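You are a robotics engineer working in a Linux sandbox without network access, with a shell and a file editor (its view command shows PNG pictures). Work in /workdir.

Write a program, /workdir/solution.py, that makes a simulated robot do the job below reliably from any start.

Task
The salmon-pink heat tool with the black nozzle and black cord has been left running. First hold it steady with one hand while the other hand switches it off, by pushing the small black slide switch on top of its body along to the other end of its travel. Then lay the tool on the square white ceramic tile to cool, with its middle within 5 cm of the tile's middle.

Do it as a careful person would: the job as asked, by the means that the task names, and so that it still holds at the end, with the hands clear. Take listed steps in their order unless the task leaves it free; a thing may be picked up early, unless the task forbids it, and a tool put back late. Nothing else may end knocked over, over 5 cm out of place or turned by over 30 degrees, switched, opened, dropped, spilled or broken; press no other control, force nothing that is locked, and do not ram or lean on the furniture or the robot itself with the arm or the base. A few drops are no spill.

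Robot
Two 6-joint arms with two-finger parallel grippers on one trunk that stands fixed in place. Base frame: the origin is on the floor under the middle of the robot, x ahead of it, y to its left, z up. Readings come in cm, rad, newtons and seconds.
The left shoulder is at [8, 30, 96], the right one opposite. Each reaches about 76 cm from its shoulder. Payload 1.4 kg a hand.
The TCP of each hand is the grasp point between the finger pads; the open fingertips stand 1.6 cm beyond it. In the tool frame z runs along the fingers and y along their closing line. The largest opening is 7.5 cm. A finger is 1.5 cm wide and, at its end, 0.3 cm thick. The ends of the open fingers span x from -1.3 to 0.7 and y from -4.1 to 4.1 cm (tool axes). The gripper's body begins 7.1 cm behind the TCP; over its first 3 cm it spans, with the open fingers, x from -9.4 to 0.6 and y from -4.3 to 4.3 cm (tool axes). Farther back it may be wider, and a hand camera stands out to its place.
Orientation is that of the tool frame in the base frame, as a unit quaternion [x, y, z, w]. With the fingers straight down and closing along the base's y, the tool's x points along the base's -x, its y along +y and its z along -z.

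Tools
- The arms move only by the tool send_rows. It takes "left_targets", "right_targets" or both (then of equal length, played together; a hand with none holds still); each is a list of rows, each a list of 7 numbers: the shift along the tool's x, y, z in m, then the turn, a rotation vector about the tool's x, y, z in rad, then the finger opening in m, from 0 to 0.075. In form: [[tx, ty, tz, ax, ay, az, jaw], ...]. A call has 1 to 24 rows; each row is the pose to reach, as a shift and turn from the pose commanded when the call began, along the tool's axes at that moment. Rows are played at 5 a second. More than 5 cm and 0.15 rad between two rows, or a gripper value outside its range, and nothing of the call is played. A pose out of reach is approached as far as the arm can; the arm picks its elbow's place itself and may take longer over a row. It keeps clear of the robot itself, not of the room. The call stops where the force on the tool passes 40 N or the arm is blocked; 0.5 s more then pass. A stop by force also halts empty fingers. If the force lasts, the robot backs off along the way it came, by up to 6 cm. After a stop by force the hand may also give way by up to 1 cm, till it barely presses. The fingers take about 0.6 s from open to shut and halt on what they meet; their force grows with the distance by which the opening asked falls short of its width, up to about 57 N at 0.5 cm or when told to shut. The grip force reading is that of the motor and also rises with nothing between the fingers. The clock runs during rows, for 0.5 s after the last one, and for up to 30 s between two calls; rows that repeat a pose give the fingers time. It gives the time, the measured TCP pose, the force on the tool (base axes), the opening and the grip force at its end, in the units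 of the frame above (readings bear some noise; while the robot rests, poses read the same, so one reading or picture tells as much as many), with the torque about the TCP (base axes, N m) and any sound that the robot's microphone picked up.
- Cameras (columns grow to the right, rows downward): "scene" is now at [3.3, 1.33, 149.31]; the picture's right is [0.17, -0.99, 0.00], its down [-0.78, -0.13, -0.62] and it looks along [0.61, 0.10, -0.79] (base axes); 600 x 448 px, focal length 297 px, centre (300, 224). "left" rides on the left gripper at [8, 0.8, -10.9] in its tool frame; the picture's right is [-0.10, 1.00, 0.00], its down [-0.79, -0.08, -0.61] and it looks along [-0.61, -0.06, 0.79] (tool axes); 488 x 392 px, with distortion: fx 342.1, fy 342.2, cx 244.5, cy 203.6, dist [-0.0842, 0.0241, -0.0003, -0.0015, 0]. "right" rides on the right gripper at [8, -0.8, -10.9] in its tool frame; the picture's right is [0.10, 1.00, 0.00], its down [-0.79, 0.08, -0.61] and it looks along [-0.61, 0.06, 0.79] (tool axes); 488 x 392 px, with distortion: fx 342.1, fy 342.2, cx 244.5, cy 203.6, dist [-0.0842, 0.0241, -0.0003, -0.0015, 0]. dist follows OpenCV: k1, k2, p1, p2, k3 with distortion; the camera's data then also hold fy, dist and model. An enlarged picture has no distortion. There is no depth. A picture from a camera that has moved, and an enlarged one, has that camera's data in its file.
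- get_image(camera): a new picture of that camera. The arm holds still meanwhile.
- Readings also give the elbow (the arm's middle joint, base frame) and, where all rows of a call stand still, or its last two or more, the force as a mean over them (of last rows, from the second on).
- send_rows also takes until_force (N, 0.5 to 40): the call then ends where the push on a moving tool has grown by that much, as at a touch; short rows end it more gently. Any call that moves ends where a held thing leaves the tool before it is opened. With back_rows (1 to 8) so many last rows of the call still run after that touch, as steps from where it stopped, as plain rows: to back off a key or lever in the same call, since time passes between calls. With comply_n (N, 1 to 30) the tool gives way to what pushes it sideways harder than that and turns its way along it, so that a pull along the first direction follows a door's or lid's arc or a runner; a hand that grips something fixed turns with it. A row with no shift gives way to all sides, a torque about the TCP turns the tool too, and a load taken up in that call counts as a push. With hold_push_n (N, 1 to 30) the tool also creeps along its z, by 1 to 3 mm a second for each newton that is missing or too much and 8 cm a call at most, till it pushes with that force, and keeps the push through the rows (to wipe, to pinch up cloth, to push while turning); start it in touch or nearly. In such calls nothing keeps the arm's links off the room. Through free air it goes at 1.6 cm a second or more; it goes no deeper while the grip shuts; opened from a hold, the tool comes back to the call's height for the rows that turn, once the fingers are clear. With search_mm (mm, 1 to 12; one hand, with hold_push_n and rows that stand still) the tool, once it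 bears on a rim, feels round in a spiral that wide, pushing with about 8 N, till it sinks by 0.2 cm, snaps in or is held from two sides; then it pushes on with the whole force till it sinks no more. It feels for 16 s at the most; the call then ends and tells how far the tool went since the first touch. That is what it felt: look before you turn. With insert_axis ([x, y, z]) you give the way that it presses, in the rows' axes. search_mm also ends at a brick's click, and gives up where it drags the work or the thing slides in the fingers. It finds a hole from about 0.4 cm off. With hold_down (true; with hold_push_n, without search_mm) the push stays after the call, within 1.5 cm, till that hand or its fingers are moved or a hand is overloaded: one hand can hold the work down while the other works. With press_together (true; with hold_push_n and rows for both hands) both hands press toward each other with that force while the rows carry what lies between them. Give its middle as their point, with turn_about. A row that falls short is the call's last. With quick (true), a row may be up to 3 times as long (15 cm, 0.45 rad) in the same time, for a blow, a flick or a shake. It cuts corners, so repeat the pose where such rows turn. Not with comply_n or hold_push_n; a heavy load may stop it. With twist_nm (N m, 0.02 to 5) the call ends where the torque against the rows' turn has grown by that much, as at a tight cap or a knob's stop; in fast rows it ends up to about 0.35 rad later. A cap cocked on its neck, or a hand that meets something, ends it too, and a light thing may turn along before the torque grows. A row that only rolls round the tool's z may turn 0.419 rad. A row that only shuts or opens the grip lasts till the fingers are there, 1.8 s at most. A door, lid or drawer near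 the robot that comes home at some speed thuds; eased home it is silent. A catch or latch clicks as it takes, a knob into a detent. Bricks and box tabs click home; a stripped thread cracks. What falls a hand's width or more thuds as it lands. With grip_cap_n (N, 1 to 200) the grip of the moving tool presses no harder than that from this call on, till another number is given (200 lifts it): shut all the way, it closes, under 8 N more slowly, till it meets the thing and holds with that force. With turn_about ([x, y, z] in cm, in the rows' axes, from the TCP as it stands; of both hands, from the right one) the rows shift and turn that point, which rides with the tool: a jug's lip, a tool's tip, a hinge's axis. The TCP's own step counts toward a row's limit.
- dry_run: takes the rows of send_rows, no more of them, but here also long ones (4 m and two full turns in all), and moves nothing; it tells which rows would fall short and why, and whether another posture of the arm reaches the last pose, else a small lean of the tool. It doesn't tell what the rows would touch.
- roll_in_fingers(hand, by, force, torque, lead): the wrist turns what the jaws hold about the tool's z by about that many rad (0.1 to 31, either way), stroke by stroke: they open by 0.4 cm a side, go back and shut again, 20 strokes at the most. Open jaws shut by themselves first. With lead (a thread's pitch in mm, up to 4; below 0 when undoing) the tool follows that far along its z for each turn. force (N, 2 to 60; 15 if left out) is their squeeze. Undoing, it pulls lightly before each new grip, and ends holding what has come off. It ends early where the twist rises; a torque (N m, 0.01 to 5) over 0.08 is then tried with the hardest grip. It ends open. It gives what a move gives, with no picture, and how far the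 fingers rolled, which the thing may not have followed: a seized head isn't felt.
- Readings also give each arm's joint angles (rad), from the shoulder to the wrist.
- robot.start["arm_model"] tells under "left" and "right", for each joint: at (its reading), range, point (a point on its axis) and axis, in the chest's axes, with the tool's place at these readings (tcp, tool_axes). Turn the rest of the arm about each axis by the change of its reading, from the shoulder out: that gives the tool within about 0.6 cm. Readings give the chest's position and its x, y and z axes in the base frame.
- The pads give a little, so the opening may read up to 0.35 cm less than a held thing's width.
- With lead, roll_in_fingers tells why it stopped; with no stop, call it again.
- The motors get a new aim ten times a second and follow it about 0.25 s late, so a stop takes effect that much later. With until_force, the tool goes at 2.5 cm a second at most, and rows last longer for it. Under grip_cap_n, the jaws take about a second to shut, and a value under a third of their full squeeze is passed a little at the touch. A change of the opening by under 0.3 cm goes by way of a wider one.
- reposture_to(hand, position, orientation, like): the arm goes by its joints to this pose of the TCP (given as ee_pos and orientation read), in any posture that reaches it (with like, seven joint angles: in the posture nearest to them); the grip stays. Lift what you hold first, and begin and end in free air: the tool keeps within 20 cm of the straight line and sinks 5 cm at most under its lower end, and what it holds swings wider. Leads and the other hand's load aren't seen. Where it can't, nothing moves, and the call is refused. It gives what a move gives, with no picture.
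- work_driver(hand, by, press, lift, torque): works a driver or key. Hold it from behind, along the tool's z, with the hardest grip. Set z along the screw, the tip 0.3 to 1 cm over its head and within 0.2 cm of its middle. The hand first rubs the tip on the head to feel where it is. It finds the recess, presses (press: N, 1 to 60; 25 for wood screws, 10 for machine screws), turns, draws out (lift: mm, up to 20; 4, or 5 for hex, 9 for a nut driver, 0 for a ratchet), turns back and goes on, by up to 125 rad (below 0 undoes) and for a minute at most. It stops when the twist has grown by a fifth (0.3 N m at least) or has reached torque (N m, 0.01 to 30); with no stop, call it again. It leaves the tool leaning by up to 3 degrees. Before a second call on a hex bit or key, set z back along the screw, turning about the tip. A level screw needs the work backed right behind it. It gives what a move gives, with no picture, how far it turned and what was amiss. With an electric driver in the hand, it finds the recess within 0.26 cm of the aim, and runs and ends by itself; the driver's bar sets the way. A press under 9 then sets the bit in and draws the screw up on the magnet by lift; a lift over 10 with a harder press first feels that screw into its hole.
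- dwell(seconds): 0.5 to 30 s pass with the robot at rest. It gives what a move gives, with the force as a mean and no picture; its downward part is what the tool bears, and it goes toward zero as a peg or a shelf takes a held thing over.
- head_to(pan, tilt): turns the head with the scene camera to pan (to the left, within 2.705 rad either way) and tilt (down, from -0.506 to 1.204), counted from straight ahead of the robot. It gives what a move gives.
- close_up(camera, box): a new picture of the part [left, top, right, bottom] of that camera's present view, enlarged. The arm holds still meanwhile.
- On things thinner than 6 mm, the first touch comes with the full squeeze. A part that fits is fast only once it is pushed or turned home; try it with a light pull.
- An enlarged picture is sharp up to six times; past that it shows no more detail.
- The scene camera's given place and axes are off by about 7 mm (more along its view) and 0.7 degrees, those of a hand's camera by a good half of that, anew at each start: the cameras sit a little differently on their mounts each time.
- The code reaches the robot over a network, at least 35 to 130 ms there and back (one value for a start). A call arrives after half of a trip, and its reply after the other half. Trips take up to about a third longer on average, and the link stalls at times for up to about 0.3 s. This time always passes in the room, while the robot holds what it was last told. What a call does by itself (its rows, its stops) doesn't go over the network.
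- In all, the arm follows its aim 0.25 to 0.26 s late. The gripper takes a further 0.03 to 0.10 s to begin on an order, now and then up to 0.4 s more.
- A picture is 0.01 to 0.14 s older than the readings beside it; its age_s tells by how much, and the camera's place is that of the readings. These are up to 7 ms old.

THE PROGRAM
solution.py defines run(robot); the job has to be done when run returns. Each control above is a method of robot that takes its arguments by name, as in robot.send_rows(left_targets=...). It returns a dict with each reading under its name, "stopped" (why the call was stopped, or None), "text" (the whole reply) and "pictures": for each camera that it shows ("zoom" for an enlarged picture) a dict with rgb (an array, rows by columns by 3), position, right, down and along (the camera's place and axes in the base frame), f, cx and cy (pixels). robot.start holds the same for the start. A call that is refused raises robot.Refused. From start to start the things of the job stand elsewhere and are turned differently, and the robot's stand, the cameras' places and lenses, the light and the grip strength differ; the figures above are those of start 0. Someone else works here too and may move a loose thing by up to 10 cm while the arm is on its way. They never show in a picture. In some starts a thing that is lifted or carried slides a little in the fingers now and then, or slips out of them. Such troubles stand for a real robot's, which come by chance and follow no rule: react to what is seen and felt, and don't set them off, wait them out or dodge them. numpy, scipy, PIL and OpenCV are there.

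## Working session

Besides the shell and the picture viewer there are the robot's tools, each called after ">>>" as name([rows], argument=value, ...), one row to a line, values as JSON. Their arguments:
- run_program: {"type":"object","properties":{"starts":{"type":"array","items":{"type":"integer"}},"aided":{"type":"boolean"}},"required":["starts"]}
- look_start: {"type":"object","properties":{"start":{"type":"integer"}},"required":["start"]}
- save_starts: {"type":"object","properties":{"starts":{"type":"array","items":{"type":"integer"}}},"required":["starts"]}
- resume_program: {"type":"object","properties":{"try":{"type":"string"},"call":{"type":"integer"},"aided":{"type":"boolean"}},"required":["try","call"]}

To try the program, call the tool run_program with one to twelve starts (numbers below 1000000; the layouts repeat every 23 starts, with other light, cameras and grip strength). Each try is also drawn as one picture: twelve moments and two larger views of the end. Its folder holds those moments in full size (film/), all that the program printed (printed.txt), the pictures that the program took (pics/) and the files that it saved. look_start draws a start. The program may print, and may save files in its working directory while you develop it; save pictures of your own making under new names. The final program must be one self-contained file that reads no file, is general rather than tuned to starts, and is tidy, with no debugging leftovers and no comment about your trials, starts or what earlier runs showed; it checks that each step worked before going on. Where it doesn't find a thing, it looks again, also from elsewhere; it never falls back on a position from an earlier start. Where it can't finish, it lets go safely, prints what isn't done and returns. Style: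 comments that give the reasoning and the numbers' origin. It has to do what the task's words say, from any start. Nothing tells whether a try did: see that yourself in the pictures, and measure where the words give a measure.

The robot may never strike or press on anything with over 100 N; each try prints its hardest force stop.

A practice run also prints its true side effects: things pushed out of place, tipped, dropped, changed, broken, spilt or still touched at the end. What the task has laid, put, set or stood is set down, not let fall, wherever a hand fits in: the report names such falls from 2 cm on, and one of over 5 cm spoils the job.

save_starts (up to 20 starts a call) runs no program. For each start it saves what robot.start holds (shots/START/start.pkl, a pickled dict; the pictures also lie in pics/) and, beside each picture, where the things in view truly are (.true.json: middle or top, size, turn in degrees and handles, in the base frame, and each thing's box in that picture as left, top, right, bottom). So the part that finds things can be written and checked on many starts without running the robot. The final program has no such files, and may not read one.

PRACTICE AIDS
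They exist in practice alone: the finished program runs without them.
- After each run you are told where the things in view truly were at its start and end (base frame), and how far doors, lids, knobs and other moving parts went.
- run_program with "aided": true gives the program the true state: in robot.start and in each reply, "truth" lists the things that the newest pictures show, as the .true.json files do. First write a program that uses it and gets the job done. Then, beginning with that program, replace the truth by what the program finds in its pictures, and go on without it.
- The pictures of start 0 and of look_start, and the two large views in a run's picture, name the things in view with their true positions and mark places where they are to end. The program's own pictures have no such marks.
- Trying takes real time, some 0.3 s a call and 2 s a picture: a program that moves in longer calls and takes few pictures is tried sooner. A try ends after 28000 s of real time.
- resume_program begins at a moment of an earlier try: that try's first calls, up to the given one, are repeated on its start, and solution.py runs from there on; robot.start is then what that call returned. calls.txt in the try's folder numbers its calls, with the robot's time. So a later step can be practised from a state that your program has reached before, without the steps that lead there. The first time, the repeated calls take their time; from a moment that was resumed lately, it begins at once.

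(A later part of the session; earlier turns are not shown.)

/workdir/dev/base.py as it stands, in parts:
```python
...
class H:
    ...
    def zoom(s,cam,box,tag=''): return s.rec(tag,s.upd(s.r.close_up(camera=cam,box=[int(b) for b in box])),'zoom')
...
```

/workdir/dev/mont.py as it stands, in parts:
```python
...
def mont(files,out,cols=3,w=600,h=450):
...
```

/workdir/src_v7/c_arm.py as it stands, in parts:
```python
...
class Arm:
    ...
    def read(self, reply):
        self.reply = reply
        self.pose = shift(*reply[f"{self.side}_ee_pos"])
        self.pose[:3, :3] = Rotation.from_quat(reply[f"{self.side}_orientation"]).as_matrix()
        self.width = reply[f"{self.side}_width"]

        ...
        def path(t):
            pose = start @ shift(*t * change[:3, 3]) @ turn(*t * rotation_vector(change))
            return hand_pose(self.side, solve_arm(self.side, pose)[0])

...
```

>>> run_program(starts=[34517,36820,39116,41421])

```text
start 34517: the program ran to its end; ended at 98 s after 70 calls; force stops 0; side effects: none; picture: runs/026_start34517/film.png
truly, at the start (base frame, cm): craft heat tool middle [54.0, 11.8, 78.4], turned 83.0 degrees; heat tool switch middle [54.1, 12.7, 81.2], slid to 0.9 (shut 0.0, open 0.9); drying tile top [44.8, -16.8, 76.7], turned -155.0 degrees; ceramic drying tile middle [44.8, -16.8, 76.3], turned -155.0 degrees; printed box card middle [54.3, 33.0, 76.2], turned -108.0 degrees; pale paper offcut middle [58.2, 28.8, 76.0], its own corners [[58.1, 30.7, 76.0], [57.3, 27.6, 76.0], [58.4, 27.2, 76.0], [58.9, 29.8, 76.0]], 100% lying open; kraft paper offcut middle [59.0, 29.0, 76.0], its own corners [[58.3, 30.8, 76.0], [57.9, 27.5, 76.0], [59.8, 27.1, 76.0], [60.0, 30.6, 76.0]], 100% lying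 open; white paper sliver middle [59.4, 31.0, 76.2], its own corners [[58.6, 31.5, 76.2], [58.4, 31.2, 76.2], [60.2, 30.5, 76.2], [60.3, 31.0, 76.2]], 100% lying open; kraft paper offcut middle [59.4, 32.5, 76.2], its own corners [[58.5, 33.3, 76.2], [58.7, 32.5, 76.2], [60.2, 31.1, 76.2], [60.2, 32.9, 76.2]], 100% lying open; dyed paper strip middle [63.7, 39.5, 76.6], its own corners [[60.4, 37.6, 77.0], [61.4, 36.1, 77.3], [67.1, 41.6, 76.3], [67.1, 41.6, 76.3]], 100% lying open; red painted card middle [67.7, 31.7, 77.0], turned -4.0 degrees; wide paper strip middle [66.8, 40.2, 76.2], its own corners [[58.6, 43.1, 76.2], [58.1, 40.0, 76.2], [75.3, 37.4, 76.2], [75.2, 40.4, 76.2]], 100% lying open; dyed paper strip middle [65.8, 42.2, 76.3], its own corners [[60.5, 40.7, 76.2], [61.1, 39.5, 76.4], [71.0, 43.5, 76.4], [70.7, 45.1, 76.3]], 100% lying open; dyed paper sheet middle [69.4, 27.3, 76.9], its own corners [[63.8, 28.5, 76.6], [65.5, 23.4, 76.0], [75.0, 26.1, 77.2], [73.1, 31.0, 77.9]], 100% lying open; dyed paper strip middle [67.2, 41.7, 76.3], its own corners [[69.0, 45.0, 76.2], [64.1, 39.5, 76.6], [65.3, 38.3, 76.6], [70.4, 44.0, 76.2]], 100% lying open; dyed paper strip middle [69.6, 42.0, 76.2], its own corners [[71.8, 46.1, 76.2], [66.1, 38.9, 76.2], [67.6, 37.8, 76.2], [73.0, 45.2, 76.2]], 100% lying open
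truly, at the end (base frame, cm): craft heat tool middle [44.4, -16.6, 79.2], turned 92.0 degrees; heat tool switch middle [44.5, -14.8, 81.9], slid to 0.0 (shut 0.0, open 0.9); drying tile top [44.8, -16.8, 76.7], turned -155.0 degrees; ceramic drying tile middle [44.8, -16.8, 76.3], turned -155.0 degrees; printed box card middle [54.3, 33.0, 76.2], turned -108.0 degrees; kraft paper offcut middle [59.0, 29.0, 76.0], its own corners [[58.3, 30.7, 76.0], [57.9, 27.4, 76.0], [59.8, 27.1, 76.0], [60.0, 30.6, 76.0]], 100% lying open; dyed paper strip middle [63.7, 39.7, 76.4], its own corners [[60.4, 37.8, 76.7], [61.3, 36.3, 76.9], [67.2, 41.7, 76.2], [67.2, 41.7, 76.2]], 100% lying open; inner tile bottom flap middle [60.2, 60.9, 76.3], turned to 12.2 degrees (shut 180.0, open 0.0); dyed paper strip middle [65.8, 42.2, 76.3], its own corners [[60.5, 40.7, 76.2], [61.1, 39.5, 76.3], [71.0, 43.5, 76.3], [70.7, 45.1, 76.3]], 100% lying open; glue bottle middle [66.6, 48.5, 78.1], turned 143.0 degrees; grey craft mat middle [65.0, 55.0, 76.1], turned -90.0 degrees; wide paper strip middle [66.8, 40.2, 76.2], its own corners [[58.6, 43.1, 76.2], [58.1, 40.0, 76.2], [75.3, 37.4, 76.2], [75.2, 40.4, 76.2]], 100% lying open; dyed paper strip middle [67.2, 41.8, 76.3], its own corners [[69.1, 45.0, 76.2], [64.0, 39.6, 76.4], [65.2, 38.4, 76.4], [70.5, 44.0, 76.2]], 100% lying open; bread tile middle [63.8, 60.8, 76.2], turned -91.0 degrees; inner tile left flap middle [63.9, 64.3, 76.3], turned to 16.2 degrees (shut 180.0, open 0.0); red painted card middle [67.7, 31.7, 77.0], turned -4.0 degrees
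truly, parts that move: heat tool switch slides from 0 (shut) to 9 (open) mm: 9 at the start, -0 to 9 on the way, 0 at the end; inner tile bottom flap turns from 180 (shut) to 0 (open) degrees: 12.2 at the start, 12.2 to 12.2 on the way, 12.2 at the end; inner tile right flap turns from 180 (shut) to 0 (open) degrees: 28.1 at the start, 28.1 to 28.1 on the way, 28.1 at the end; inner tile left flap turns from 180 (shut) to 0 (open) degrees: 16.2 at the start, 16.2 to 16.2 on the way, 16.2 at the end
The left hand takes the tool.
The tool is switched off.
Done: the heat tool is off and lies on the tile.

start 36820: the program ran to its end; ended at 106 s after 72 calls; force stops 0; side effects: none; picture: runs/026_start36820/film.png
truly, at the start (base frame, cm): craft heat tool middle [54.7, 14.8, 78.4], turned 58.0 degrees; drying tile top [56.6, -15.1, 76.7], turned 92.0 degrees; printed box card middle [59.3, 33.0, 76.2], turned -108.0 degrees; ceramic drying tile middle [56.6, -15.1, 76.3], turned 92.0 degrees; pale paper offcut middle [63.2, 28.8, 76.0], its own corners [[63.2, 30.7, 76.0], [62.3, 27.6, 76.0], [63.3, 27.2, 76.0], [63.9, 29.8, 76.0]], 100% lying open; kraft paper offcut middle [64.0, 29.0, 76.0], its own corners [[63.4, 30.8, 76.0], [62.9, 27.5, 76.0], [64.8, 27.1, 76.0], [65.1, 30.6, 76.0]], 100% lying open; white paper sliver middle [64.4, 31.1, 76.2], its own corners [[63.7, 31.5, 76.3], [63.4, 31.2, 76.3], [65.2, 30.5, 76.2], [65.3, 31.0, 76.2]], 100% lying open; kraft paper offcut middle [64.4, 32.5, 76.2], its own corners [[63.5, 33.3, 76.2], [63.7, 32.5, 76.2], [65.2, 31.1, 76.2], [65.2, 32.9, 76.2]], 100% lying open; dyed paper strip middle [68.9, 39.4, 76.5], its own corners [[65.6, 37.4, 76.7], [66.6, 35.9, 76.9], [72.3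, 41.5, 76.2], [72.3, 41.5, 76.2]], 100% lying open; red painted card middle [72.7, 31.7, 77.0], turned -4.0 degrees; dyed paper strip middle [70.9, 42.1, 76.3], its own corners [[65.6, 40.4, 76.2], [66.2, 39.2, 76.3], [76.1, 43.5, 76.4], [75.7, 45.1, 76.3]], 100% lying open; wide paper strip middle [71.8, 40.2, 76.2], its own corners [[63.6, 43.1, 76.2], [63.1, 40.0, 76.2], [80.3, 37.4, 76.2], [80.2, 40.4, 76.2]], 100% lying open; dyed paper strip middle [72.3, 41.6, 76.3], its own corners [[74.0, 44.9, 76.2], [69.2, 39.3, 76.5], [70.4, 38.1, 76.5], [75.4, 44.0, 76.2]], 100% lying open; dyed paper sheet middle [74.4, 27.3, 77.0], its own corners [[68.9, 28.5, 76.5], [70.5, 23.4, 76.5], [80.0, 26.2, 77.6], [78.2, 31.1, 77.5]], 100% lying open; dyed paper strip middle [74.6, 42.0, 76.2], its own corners [[76.7, 46.1, 76.2], [71.1, 38.9, 76.2], [72.6, 37.8, 76.2], [78.0, 45.2, 76.2]], 100% lying open; narrow paper strip middle [75.4, 44.9, 76.2], its own corners [[74.7, 48.5, 76.2], [75.2, 40.5, 76.3], [76.1, 41.7, 76.3], [75.6, 48.6, 76.2]], 100% lying open
truly, at the end (base frame, cm): craft heat tool middle [55.9, -13.8, 79.2], turned 82.0 degrees; heat tool switch middle [56.1, -11.9, 81.9], slid to 0.0 (shut 0.0, open 0.9); drying tile top [56.6, -15.1, 76.7], turned 92.0 degrees; printed box card middle [59.3, 33.0, 76.2], turned -108.0 degrees; ceramic drying tile middle [56.6, -15.1, 76.3], turned 92.0 degrees; pale paper offcut middle [63.2, 28.8, 76.0], its own corners [[63.2, 30.7, 76.0], [62.3, 27.6, 76.0], [63.3, 27.2, 76.0], [63.9, 29.8, 76.0]], 100% lying open; kraft paper offcut middle [64.0, 29.0, 76.0], its own corners [[63.4, 30.8, 76.0], [62.9, 27.5, 76.0], [64.8, 27.1, 76.0], [65.1, 30.6, 76.0]], 100% lying open; dyed paper strip middle [68.9, 39.4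, 76.5], its own corners [[65.6, 37.4, 76.7], [66.6, 35.9, 76.9], [72.3, 41.5, 76.2], [72.3, 41.5, 76.2]], 100% lying open; dyed paper strip middle [70.9, 42.1, 76.3], its own corners [[65.6, 40.4, 76.2], [66.2, 39.2, 76.3], [76.1, 43.5, 76.4], [75.7, 45.1, 76.3]], 100% lying open
truly, parts that move: heat tool switch slides from 0 (shut) to 9 (open) mm: 9 at the start, 0 to 9 on the way, 0 at the end; inner tile bottom flap turns from 180 (shut) to 0 (open) degrees: 12.1 at the start, 12.1 to 12.1 on the way, 12.1 at the end; inner tile right flap turns from 180 (shut) to 0 (open) degrees: 28.1 at the start, 28.1 to 28.1 on the way, 28.1 at the end
The left hand takes the tool.
The tool is switched off.
Done: the heat tool is off and lies on the tile.

start 39116: the program ran to its end; ended at 185 s after 128 calls; force stops 0; side effects: none; picture: runs/026_start39116/film.png
truly, at the start (base frame, cm): craft heat tool middle [56.1, 25.0, 78.4], turned -45.0 degrees; heat tool switch middle [56.7, 24.4, 81.2], slid to 0.9 (shut 0.0, open 0.9); drying tile top [66.9, 3.5, 76.7], turned 149.0 degrees; printed box card middle [59.3, 43.0, 76.2], turned -108.0 degrees; pale paper offcut middle [63.2, 38.8, 76.0], its own corners [[63.2, 40.7, 76.0], [62.3, 37.6, 76.0], [63.3, 37.2, 76.0], [63.9, 39.8, 76.0]], 100% lying open; kraft paper offcut middle [64.0, 39.0, 76.0], its own corners [[63.4, 40.8, 76.0], [62.9, 37.5, 76.0], [64.8, 37.1, 76.0], [65.1, 40.6, 76.0]], 100% lying open; red painted card middle [72.7, 41.7, 77.0], turned -4.0 degrees; dyed paper sheet middle [74.4, 37.3, 77.0], its own corners [[68.9, 38.5, 76.5], [70.5, 33.4, 76.5], [80.0, 36.2, 77.6], [78.2, 41.1, 77.5]], 100% lying open; paper triangle middle [65.3, 56.6, 76.2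], its own corners [[64.5, 57.0, 76.2], [64.9, 55.3, 76.2], [64.9, 55.3, 76.2], [66.4, 57.5, 76.2]], 100% lying open; wide paper strip middle [71.8, 50.2, 76.2], its own corners [[63.6, 53.1, 76.2], [63.1, 50.0, 76.2], [80.3, 47.4, 76.2], [80.2, 50.4, 76.2]], 100% lying open; ceramic drying tile middle [66.9, 3.5, 76.3], turned 149.0 degrees; red tape runner middle [81.9, 37.0, 76.6], turned -90.0 degrees; glue bottle middle [71.6, 58.5, 78.1], turned 143.0 degrees
truly, at the end (base frame, cm): craft heat tool middle [67.9, 4.1, 79.2], turned -28.0 degrees; heat tool switch middle [69.5, 3.2, 81.9], slid to 0.0 (shut 0.0, open 0.9); drying tile top [66.9, 3.5, 76.7], turned 149.0 degrees; printed box card middle [59.3, 43.0, 76.2], turned -108.0 degrees; dyed paper strip middle [68.9, 49.4, 76.5], its own corners [[65.6, 47.4, 76.7], [66.6, 45.9, 76.9], [72.3, 51.5, 76.2], [72.3, 51.5, 76.2]], 100% lying open
truly, parts that move: heat tool switch slides from 0 (shut) to 9 (open) mm: 9 at the start, -0 to 9 on the way, 0 at the end
The left hand takes the tool.
The left hand takes the tool.
The tool is switched off.
The left hand takes the tool.
Done: the heat tool is off and lies on the tile.

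start 41421: the program ran to its end; ended at 108 s after 75 calls; force stops 0; side effects: none; picture: runs/026_start41421/film.png
truly, at the start (base frame, cm): craft heat tool middle [54.7, 15.2, 78.4], turned 32.0 degrees; drying tile top [51.6, -11.5, 76.7], turned 128.0 degrees; printed box card middle [59.3, 33.0, 76.2], turned -108.0 degrees; ceramic drying tile middle [51.6, -11.5, 76.3], turned 128.0 degrees; pale paper offcut middle [63.2, 28.8, 76.0], its own corners [[63.2, 30.7, 76.0], [62.3, 27.6, 76.0], [63.3, 27.2, 76.0], [63.9, 29.8, 76.0]], 100% lying open; kraft paper offcut middle [64.0, 29.0, 76.0], its own corners [[63.4, 30.8, 76.0], [62.9, 27.5, 76.0], [64.8, 27.1, 76.0], [65.1, 30.6, 76.0]], 100% lying open; white paper sliver middle [64.4, 31.1, 76.2], its own corners [[63.7, 31.5, 76.3], [63.4, 31.2, 76.3], [65.2, 30.5, 76.2], [65.3, 31.0, 76.2]], 100% lying open; kraft paper offcut middle [64.4, 32.5, 76.2], its own corners [[63.5, 33.3, 76.2], [63.7, 32.5, 76.2], [65.2, 31.1, 76.2], [65.2, 32.9, 76.2]], 100% lying open; dyed paper strip middle [68.9, 39.4, 76.5], its own corners [[65.6, 37.4, 76.7], [66.6, 35.9, 76.9], [72.3, 41.5, 76.2], [72.3, 41.5, 76.2]], 100% lying open; red painted card middle [72.7, 31.7, 77.0], turned -4.0 degrees; dyed paper strip middle [70.9, 42.1, 76.3], its own corners [[65.6, 40.4, 76.2], [66.2, 39.2, 76.3], [76.1, 43.5, 76.4], [75.7, 45.1, 76.3]], 100% lying open; wide paper strip middle [71.8, 40.2, 76.2], its own corners [[63.6, 43.1, 76.2], [63.1, 40.0, 76.2], [80.3, 37.4, 76.2], [80.2, 40.4, 76.2]], 100% lying open; dyed paper sheet middle [74.4, 27.3, 77.0], its own corners [[68.9, 28.5, 76.5], [70.5, 23.4, 76.5], [80.0, 26.2, 77.6], [78.2, 31.1, 77.5]], 100% lying open; dyed paper strip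 middle [72.3, 41.6, 76.3], its own corners [[74.0, 44.9, 76.2], [69.2, 39.3, 76.5], [70.4, 38.1, 76.5], [75.4, 44.0, 76.2]], 100% lying open; dyed paper strip middle [74.6, 42.0, 76.2], its own corners [[76.7, 46.1, 76.2], [71.1, 38.9, 76.2], [72.6, 37.8, 76.2], [78.0, 45.2, 76.2]], 100% lying open; grey craft mat middle [70.0, 55.0, 76.1], turned -90.0 degrees
truly, at the end (base frame, cm): craft heat tool middle [53.3, -11.0, 79.2], turned 72.0 degrees; heat tool switch middle [53.9, -9.2, 81.9], slid to 0.0 (shut 0.0, open 0.9); drying tile top [51.6, -11.5, 76.7], turned 128.0 degrees; printed box card middle [59.3, 33.0, 76.2], turned -108.0 degrees; ceramic drying tile middle [51.6, -11.5, 76.3], turned 128.0 degrees; kraft paper offcut middle [64.0, 29.0, 76.0], its own corners [[63.4, 30.8, 76.0], [62.9, 27.5, 76.0], [64.8, 27.1, 76.0], [65.1, 30.6, 76.0]], 100% lying open; dyed paper strip middle [68.9, 39.4, 76.5], its own corners [[65.6, 37.4, 76.7], [66.6, 35.9, 76.9], [72.3, 41.5, 76.2], [72.3, 41.5, 76.2]], 100% lying open; inner tile bottom flap middle [65.2, 60.9, 76.3], turned to 12.1 degrees (shut 180.0, open 0.0); dyed paper strip middle [70.9, 42.1, 76.3], its own corners [[65.6, 40.4, 76.2], [66.2, 39.2, 76.3], [76.1, 43.5, 76.4], [75.7, 45.1, 76.3]], 100% lying open; wide paper strip middle [71.8, 40.2, 76.2], its own corners [[63.6, 43.1, 76.2], [63.1, 40.0, 76.2], [80.3, 37.4, 76.2], [80.2, 40.4, 76.2]], 100% lying open; glue bottle middle [71.6, 48.5, 78.1], turned 143.0 degrees; grey craft mat middle [70.0, 55.0, 76.1], turned -90.0 degrees
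truly, parts that move: inner tile bottom flap turns from 180 (shut) to 0 (open) degrees: 12.1 at the start, 12.1 to 12.1 on the way, 12.1 at the end; heat tool switch slides from 0 (shut) to 9 (open) mm: 9 at the start, -0 to 9 on the way, 0 at the end; inner tile right flap turns from 180 (shut) to 0 (open) degrees: 28.1 at the start, 28.1 to 28.1 on the way, 28.1 at the end
The left hand takes the tool.
The tool is switched off.
Done: the heat tool is off and lies on the tile.
```

```bash
cd /workdir && md5sum solution.py final_v7.py && wc -l solution.py && ls -d */ | head -50 && cat dev/mont.py
```

```text
75c110540a83d541119bad9a0eaee1ed  solution.py
75c110540a83d541119bad9a0eaee1ed  final_v7.py
1335 solution.py
__pycache__/
dev/
pics/
runs/
shots/
src/
src_v1/
src_v2/
src_v3/
src_v4/
src_v5/
src_v6/
src_v7/
start0/
import sys,glob,cv2,numpy as np,os
def mont(files,out,cols=3,w=600,h=450):
    ims=[]
    for f in files:
        im=cv2.imread(f) if isinstance(f,str) else f
        s=min(w/im.shape[1],h/im.shape[0]); im=cv2.resize(im,None,fx=s,fy=s,interpolation=cv2.INTER_AREA if s<1 else cv2.INTER_CUBIC)
        c=np.zeros((h,w,3),np.uint8); c[:im.shape[0],:im.shape[1]]=im[:h,:w]
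        if isinstance(f,str): cv2.putText(c,os.path.basename(f)[:-4],(4,16),0,0.55,(0,255,255),1,cv2.LINE_AA)
        ims.append(c)
    while len(ims)%cols: ims.append(np.zeros_like(ims[0]))
    cv2.imwrite(out,np.vstack([np.hstack(ims[i:i+cols]) for i in range(0,len(ims),cols)]))
if __name__=='__main__':
    d=sys.argv[1]; fs=sorted(glob.glob(d+'/pics/*.png')); fs=[f for f in fs if '/000_' not in f]
    a=int(sys.argv[2]) if len(sys.argv)>2 else 0; b=int(sys.argv[3]) if len(sys.argv)>3 else 99
    cols=int(sys.argv[4]) if len(sys.argv)>4 else 3
    print(len(fs)); w=1800//cols
    mont(fs[a:b],'/workdir/dev/m.png',cols,w,w*3//4)
```

```bash
cd /workdir && ls -d $(find . -maxdepth 2 -type d \( -name '*024*' -o -name '*025*' -o -name '*026*' \) ) 2>/dev/null | head -40
```

```text
./runs/024_start20016
./runs/024_start21010
./runs/024_start22017
./runs/024_start23013
./runs/025_start25301
./runs/025_start27607
./runs/025_start29908
./runs/025_start32209
./runs/026_start34517
./runs/026_start36820
./runs/026_start39116
./runs/026_start41421
```

```bash
cd /workdir && python3 - <<'E'
import glob,sys,cv2
sys.path.insert(0,'dev')
from mont import mont
ds=sorted(glob.glob('runs/02[456]_*'))
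ims=[]
for d in ds:
    z=sorted(glob.glob(d+'/pics/*zoom.png'))
    im=cv2.imread(z[-2]); cv2.putText(im,d.split('start')[1],(6,28),0,0.9,(0,255,255),2)
    ims.append(im)
    print(d, open(d+'/printed.txt').read().strip().splitlines()[-3:])
mont(ims,'dev/final_ends.png',4,450,340)
E
ls runs/024_start22017; echo; cat runs/024_start22017/printed.txt; echo; cat runs/024_start23013/printed.txt
```

```text
runs/024_start20016 ['The tool is switched off.', 'The right hand takes the tool.', 'Done: the heat tool is off and lies on the tile.']
runs/024_start21010 ['The tool is switched off.', 'The right hand takes the tool.', 'Done: the heat tool is off and lies on the tile.']
runs/024_start22017 ['Setback: the right arm stopped: stopped in row 7 (right hand): the held thing left the tool; the commanded pose is now the measured one.', 'The right hand takes the tool.', 'Done: the heat tool is off and lies on the tile.']
runs/024_start23013 ['Setback: the right arm stopped: stopped in row 6 (right hand): the held thing left the tool; the commanded pose is now the measured one.', 'The right hand takes the tool.', 'Done: the heat tool is off and lies on the tile.']
runs/025_start25301 ['The tool is switched off.', 'The right hand takes the tool.', 'Done: the heat tool is off and lies on the tile.']
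runs/025_start27607 ['The tool is switched off.', 'The right hand takes the tool.', 'Done: the heat tool is off and lies on the tile.']
runs/025_start29908 ['The left hand takes the tool.', 'The tool is switched off.', 'Done: the heat tool is off and lies on the tile.']
runs/025_start32209 ['The left hand takes the tool.', 'The tool is switched off.', 'Done: the heat tool is off and lies on the tile.']
runs/026_start34517 ['The left hand takes the tool.', 'The tool is switched off.', 'Done: the heat tool is off and lies on the tile.']
runs/026_start36820 ['The left hand takes the tool.', 'The tool is switched off.', 'Done: the heat tool is off and lies on the tile.']
runs/026_start39116 ['The tool is switched off.', 'The left hand takes the tool.', 'Done: the heat tool is off and lies on the tile.']
runs/026_start41421 ['The left hand takes the tool.', 'The tool is switched off.', 'Done: the heat tool is off and lies on the tile.']
calls.txt
film
film.png
pics
printed.txt
solution.py

The left hand takes the tool.
Setback: the left arm stopped: stopped in row 4 (left hand): the held thing left the tool; the commanded pose is now the measured one.
The left hand takes the tool.
The tool is switched off.
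The right hand takes the tool.
Setback: the right arm stopped: stopped in row 7 (right hand): the held thing left the tool; the commanded pose is now the measured one.
The right hand takes the tool.
Done: the heat tool is off and lies on the tile.

The right hand takes the tool.
The tool is switched off.
Setback: the right arm stopped: stopped in row 6 (right hand): the held thing left the tool; the commanded pose is now the measured one.
The right hand takes the tool.
Setback: the right arm stopped: stopped in row 6 (right hand): the held thing left the tool; the commanded pose is now the measured one.
The right hand takes the tool.
Done: the heat tool is off and lies on the tile.
```

View /workdir/dev/final_ends.png

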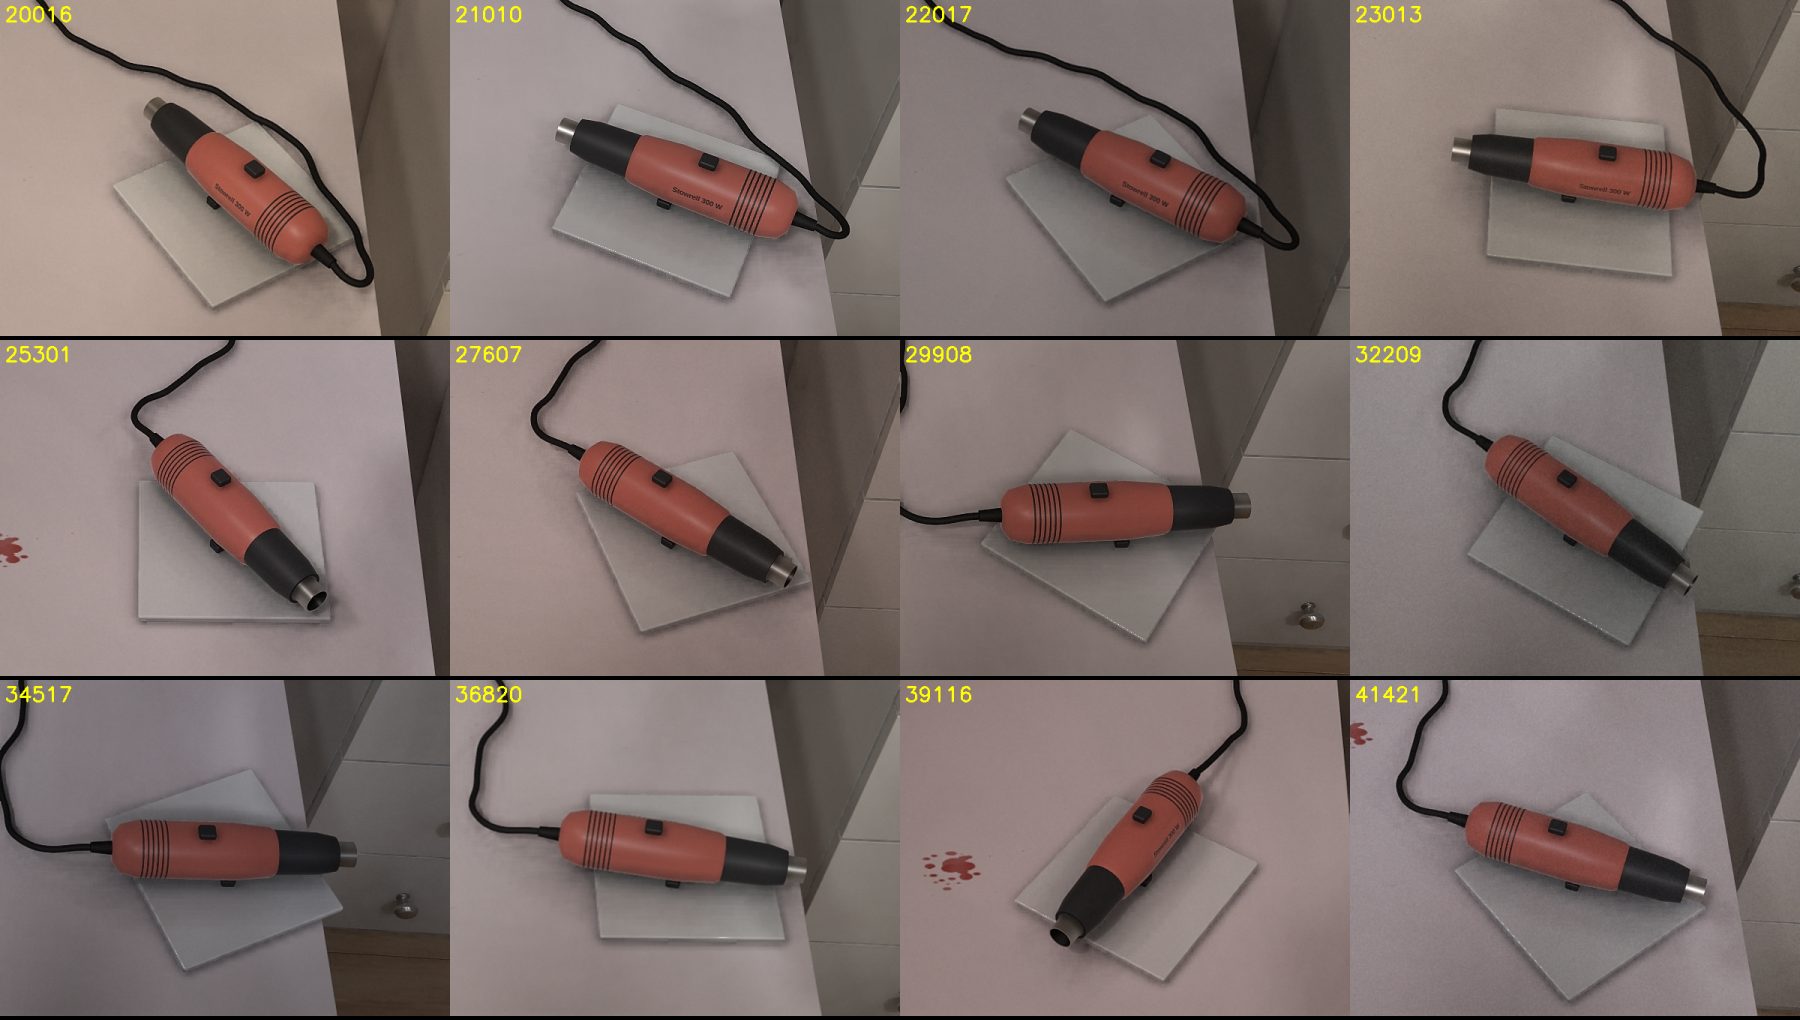

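```bash
cd /workdir && grep -nE '^\s*(import|from) ' solution.py; echo ---; grep -nEi 'open\(|imread|imwrite|pickle|truth|np\.load|np\.save|os\.|TODO|debug|trial|start [0-9]' solution.py; echo ---; for d in runs/02[456]_*; do md5sum $d/solution.py; done | cut -c1-32 | sort | uniq -c; sed -n 1,40p solution.py
```

```text
16:import itertools
18:import cv2
19:import numpy as np
20:from scipy.spatial.distance import cdist
21:from scipy.spatial.transform import Rotation
---
---
     12 75c110540a83d541119bad9a0eaee1ed
"""Switch off the heat tool and lay it on the ceramic tile.

One hand grips the rear of the tool's barrel and holds it down on the table, while the other
slides the switch back with its shut fingertips. Then the tool is carried to the tile and set
down. Where the two hands cannot both reach it as it lies, it is first moved to a place where
they can, and it changes hands by way of the table if the tile is beyond the first one's reach.

The job goes in rounds of one grasp each. A round begins with the hands parked and a fresh
look from the head, so a slip or a thing that was moved only costs a round. The last round
just looks, and checks the switch and the tool's place.

Lengths are in cm and angles in rad unless a name says otherwise. Poses are 4 x 4 matrices.
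The heat tool's frame has its origin at the tool's middle, x along its axis toward the cord
and z up.
"""
import itertools

import cv2
import numpy as np
from scipy.spatial.distance import cdist
from scipy.spatial.transform import Rotation

# ---------------------------------------------------------------- the things of the job

# Outline of the heat tool as (x, radius), measured in an enlarged side view.
BODY = np.array([(-4.0, 1.95), (-3.65, 2.08), (-2.0, 2.26), (-0.15, 2.4), (7.35, 2.4),
                 (8.85, 1.95), (9.55, 0.8)])
NOZZLE = np.array([(-9.15, 1.42), (-7.55, 1.72), (-4.0, 1.87)])
RADIUS = 2.4
HALF_LENGTH = 10.7
# The switch is a block on top of the barrel. Its middle travels 0.9 cm: it runs the tool
# at the nozzle's end of the travel and stops it at the cord's end.
SWITCH_BOX = ((-0.62, 0.62), (-0.5, 0.5), (2.55, 3.05))
SWITCH_ON, SWITCH_OFF = 1.0, 1.9
TILE_SIDE, TILE_THICKNESS = 15.0, 0.7
# The table's height only sets the plane in which the head camera searches. Every grasp
# and every set-down goes by what the hand's own camera and joints measure.
TABLE_Z = 76.0
# The part of the table that the arms reach, as x and y ranges.
WORK_AREA = ((28.0, 88.0), (-35.0, 45.0))
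```

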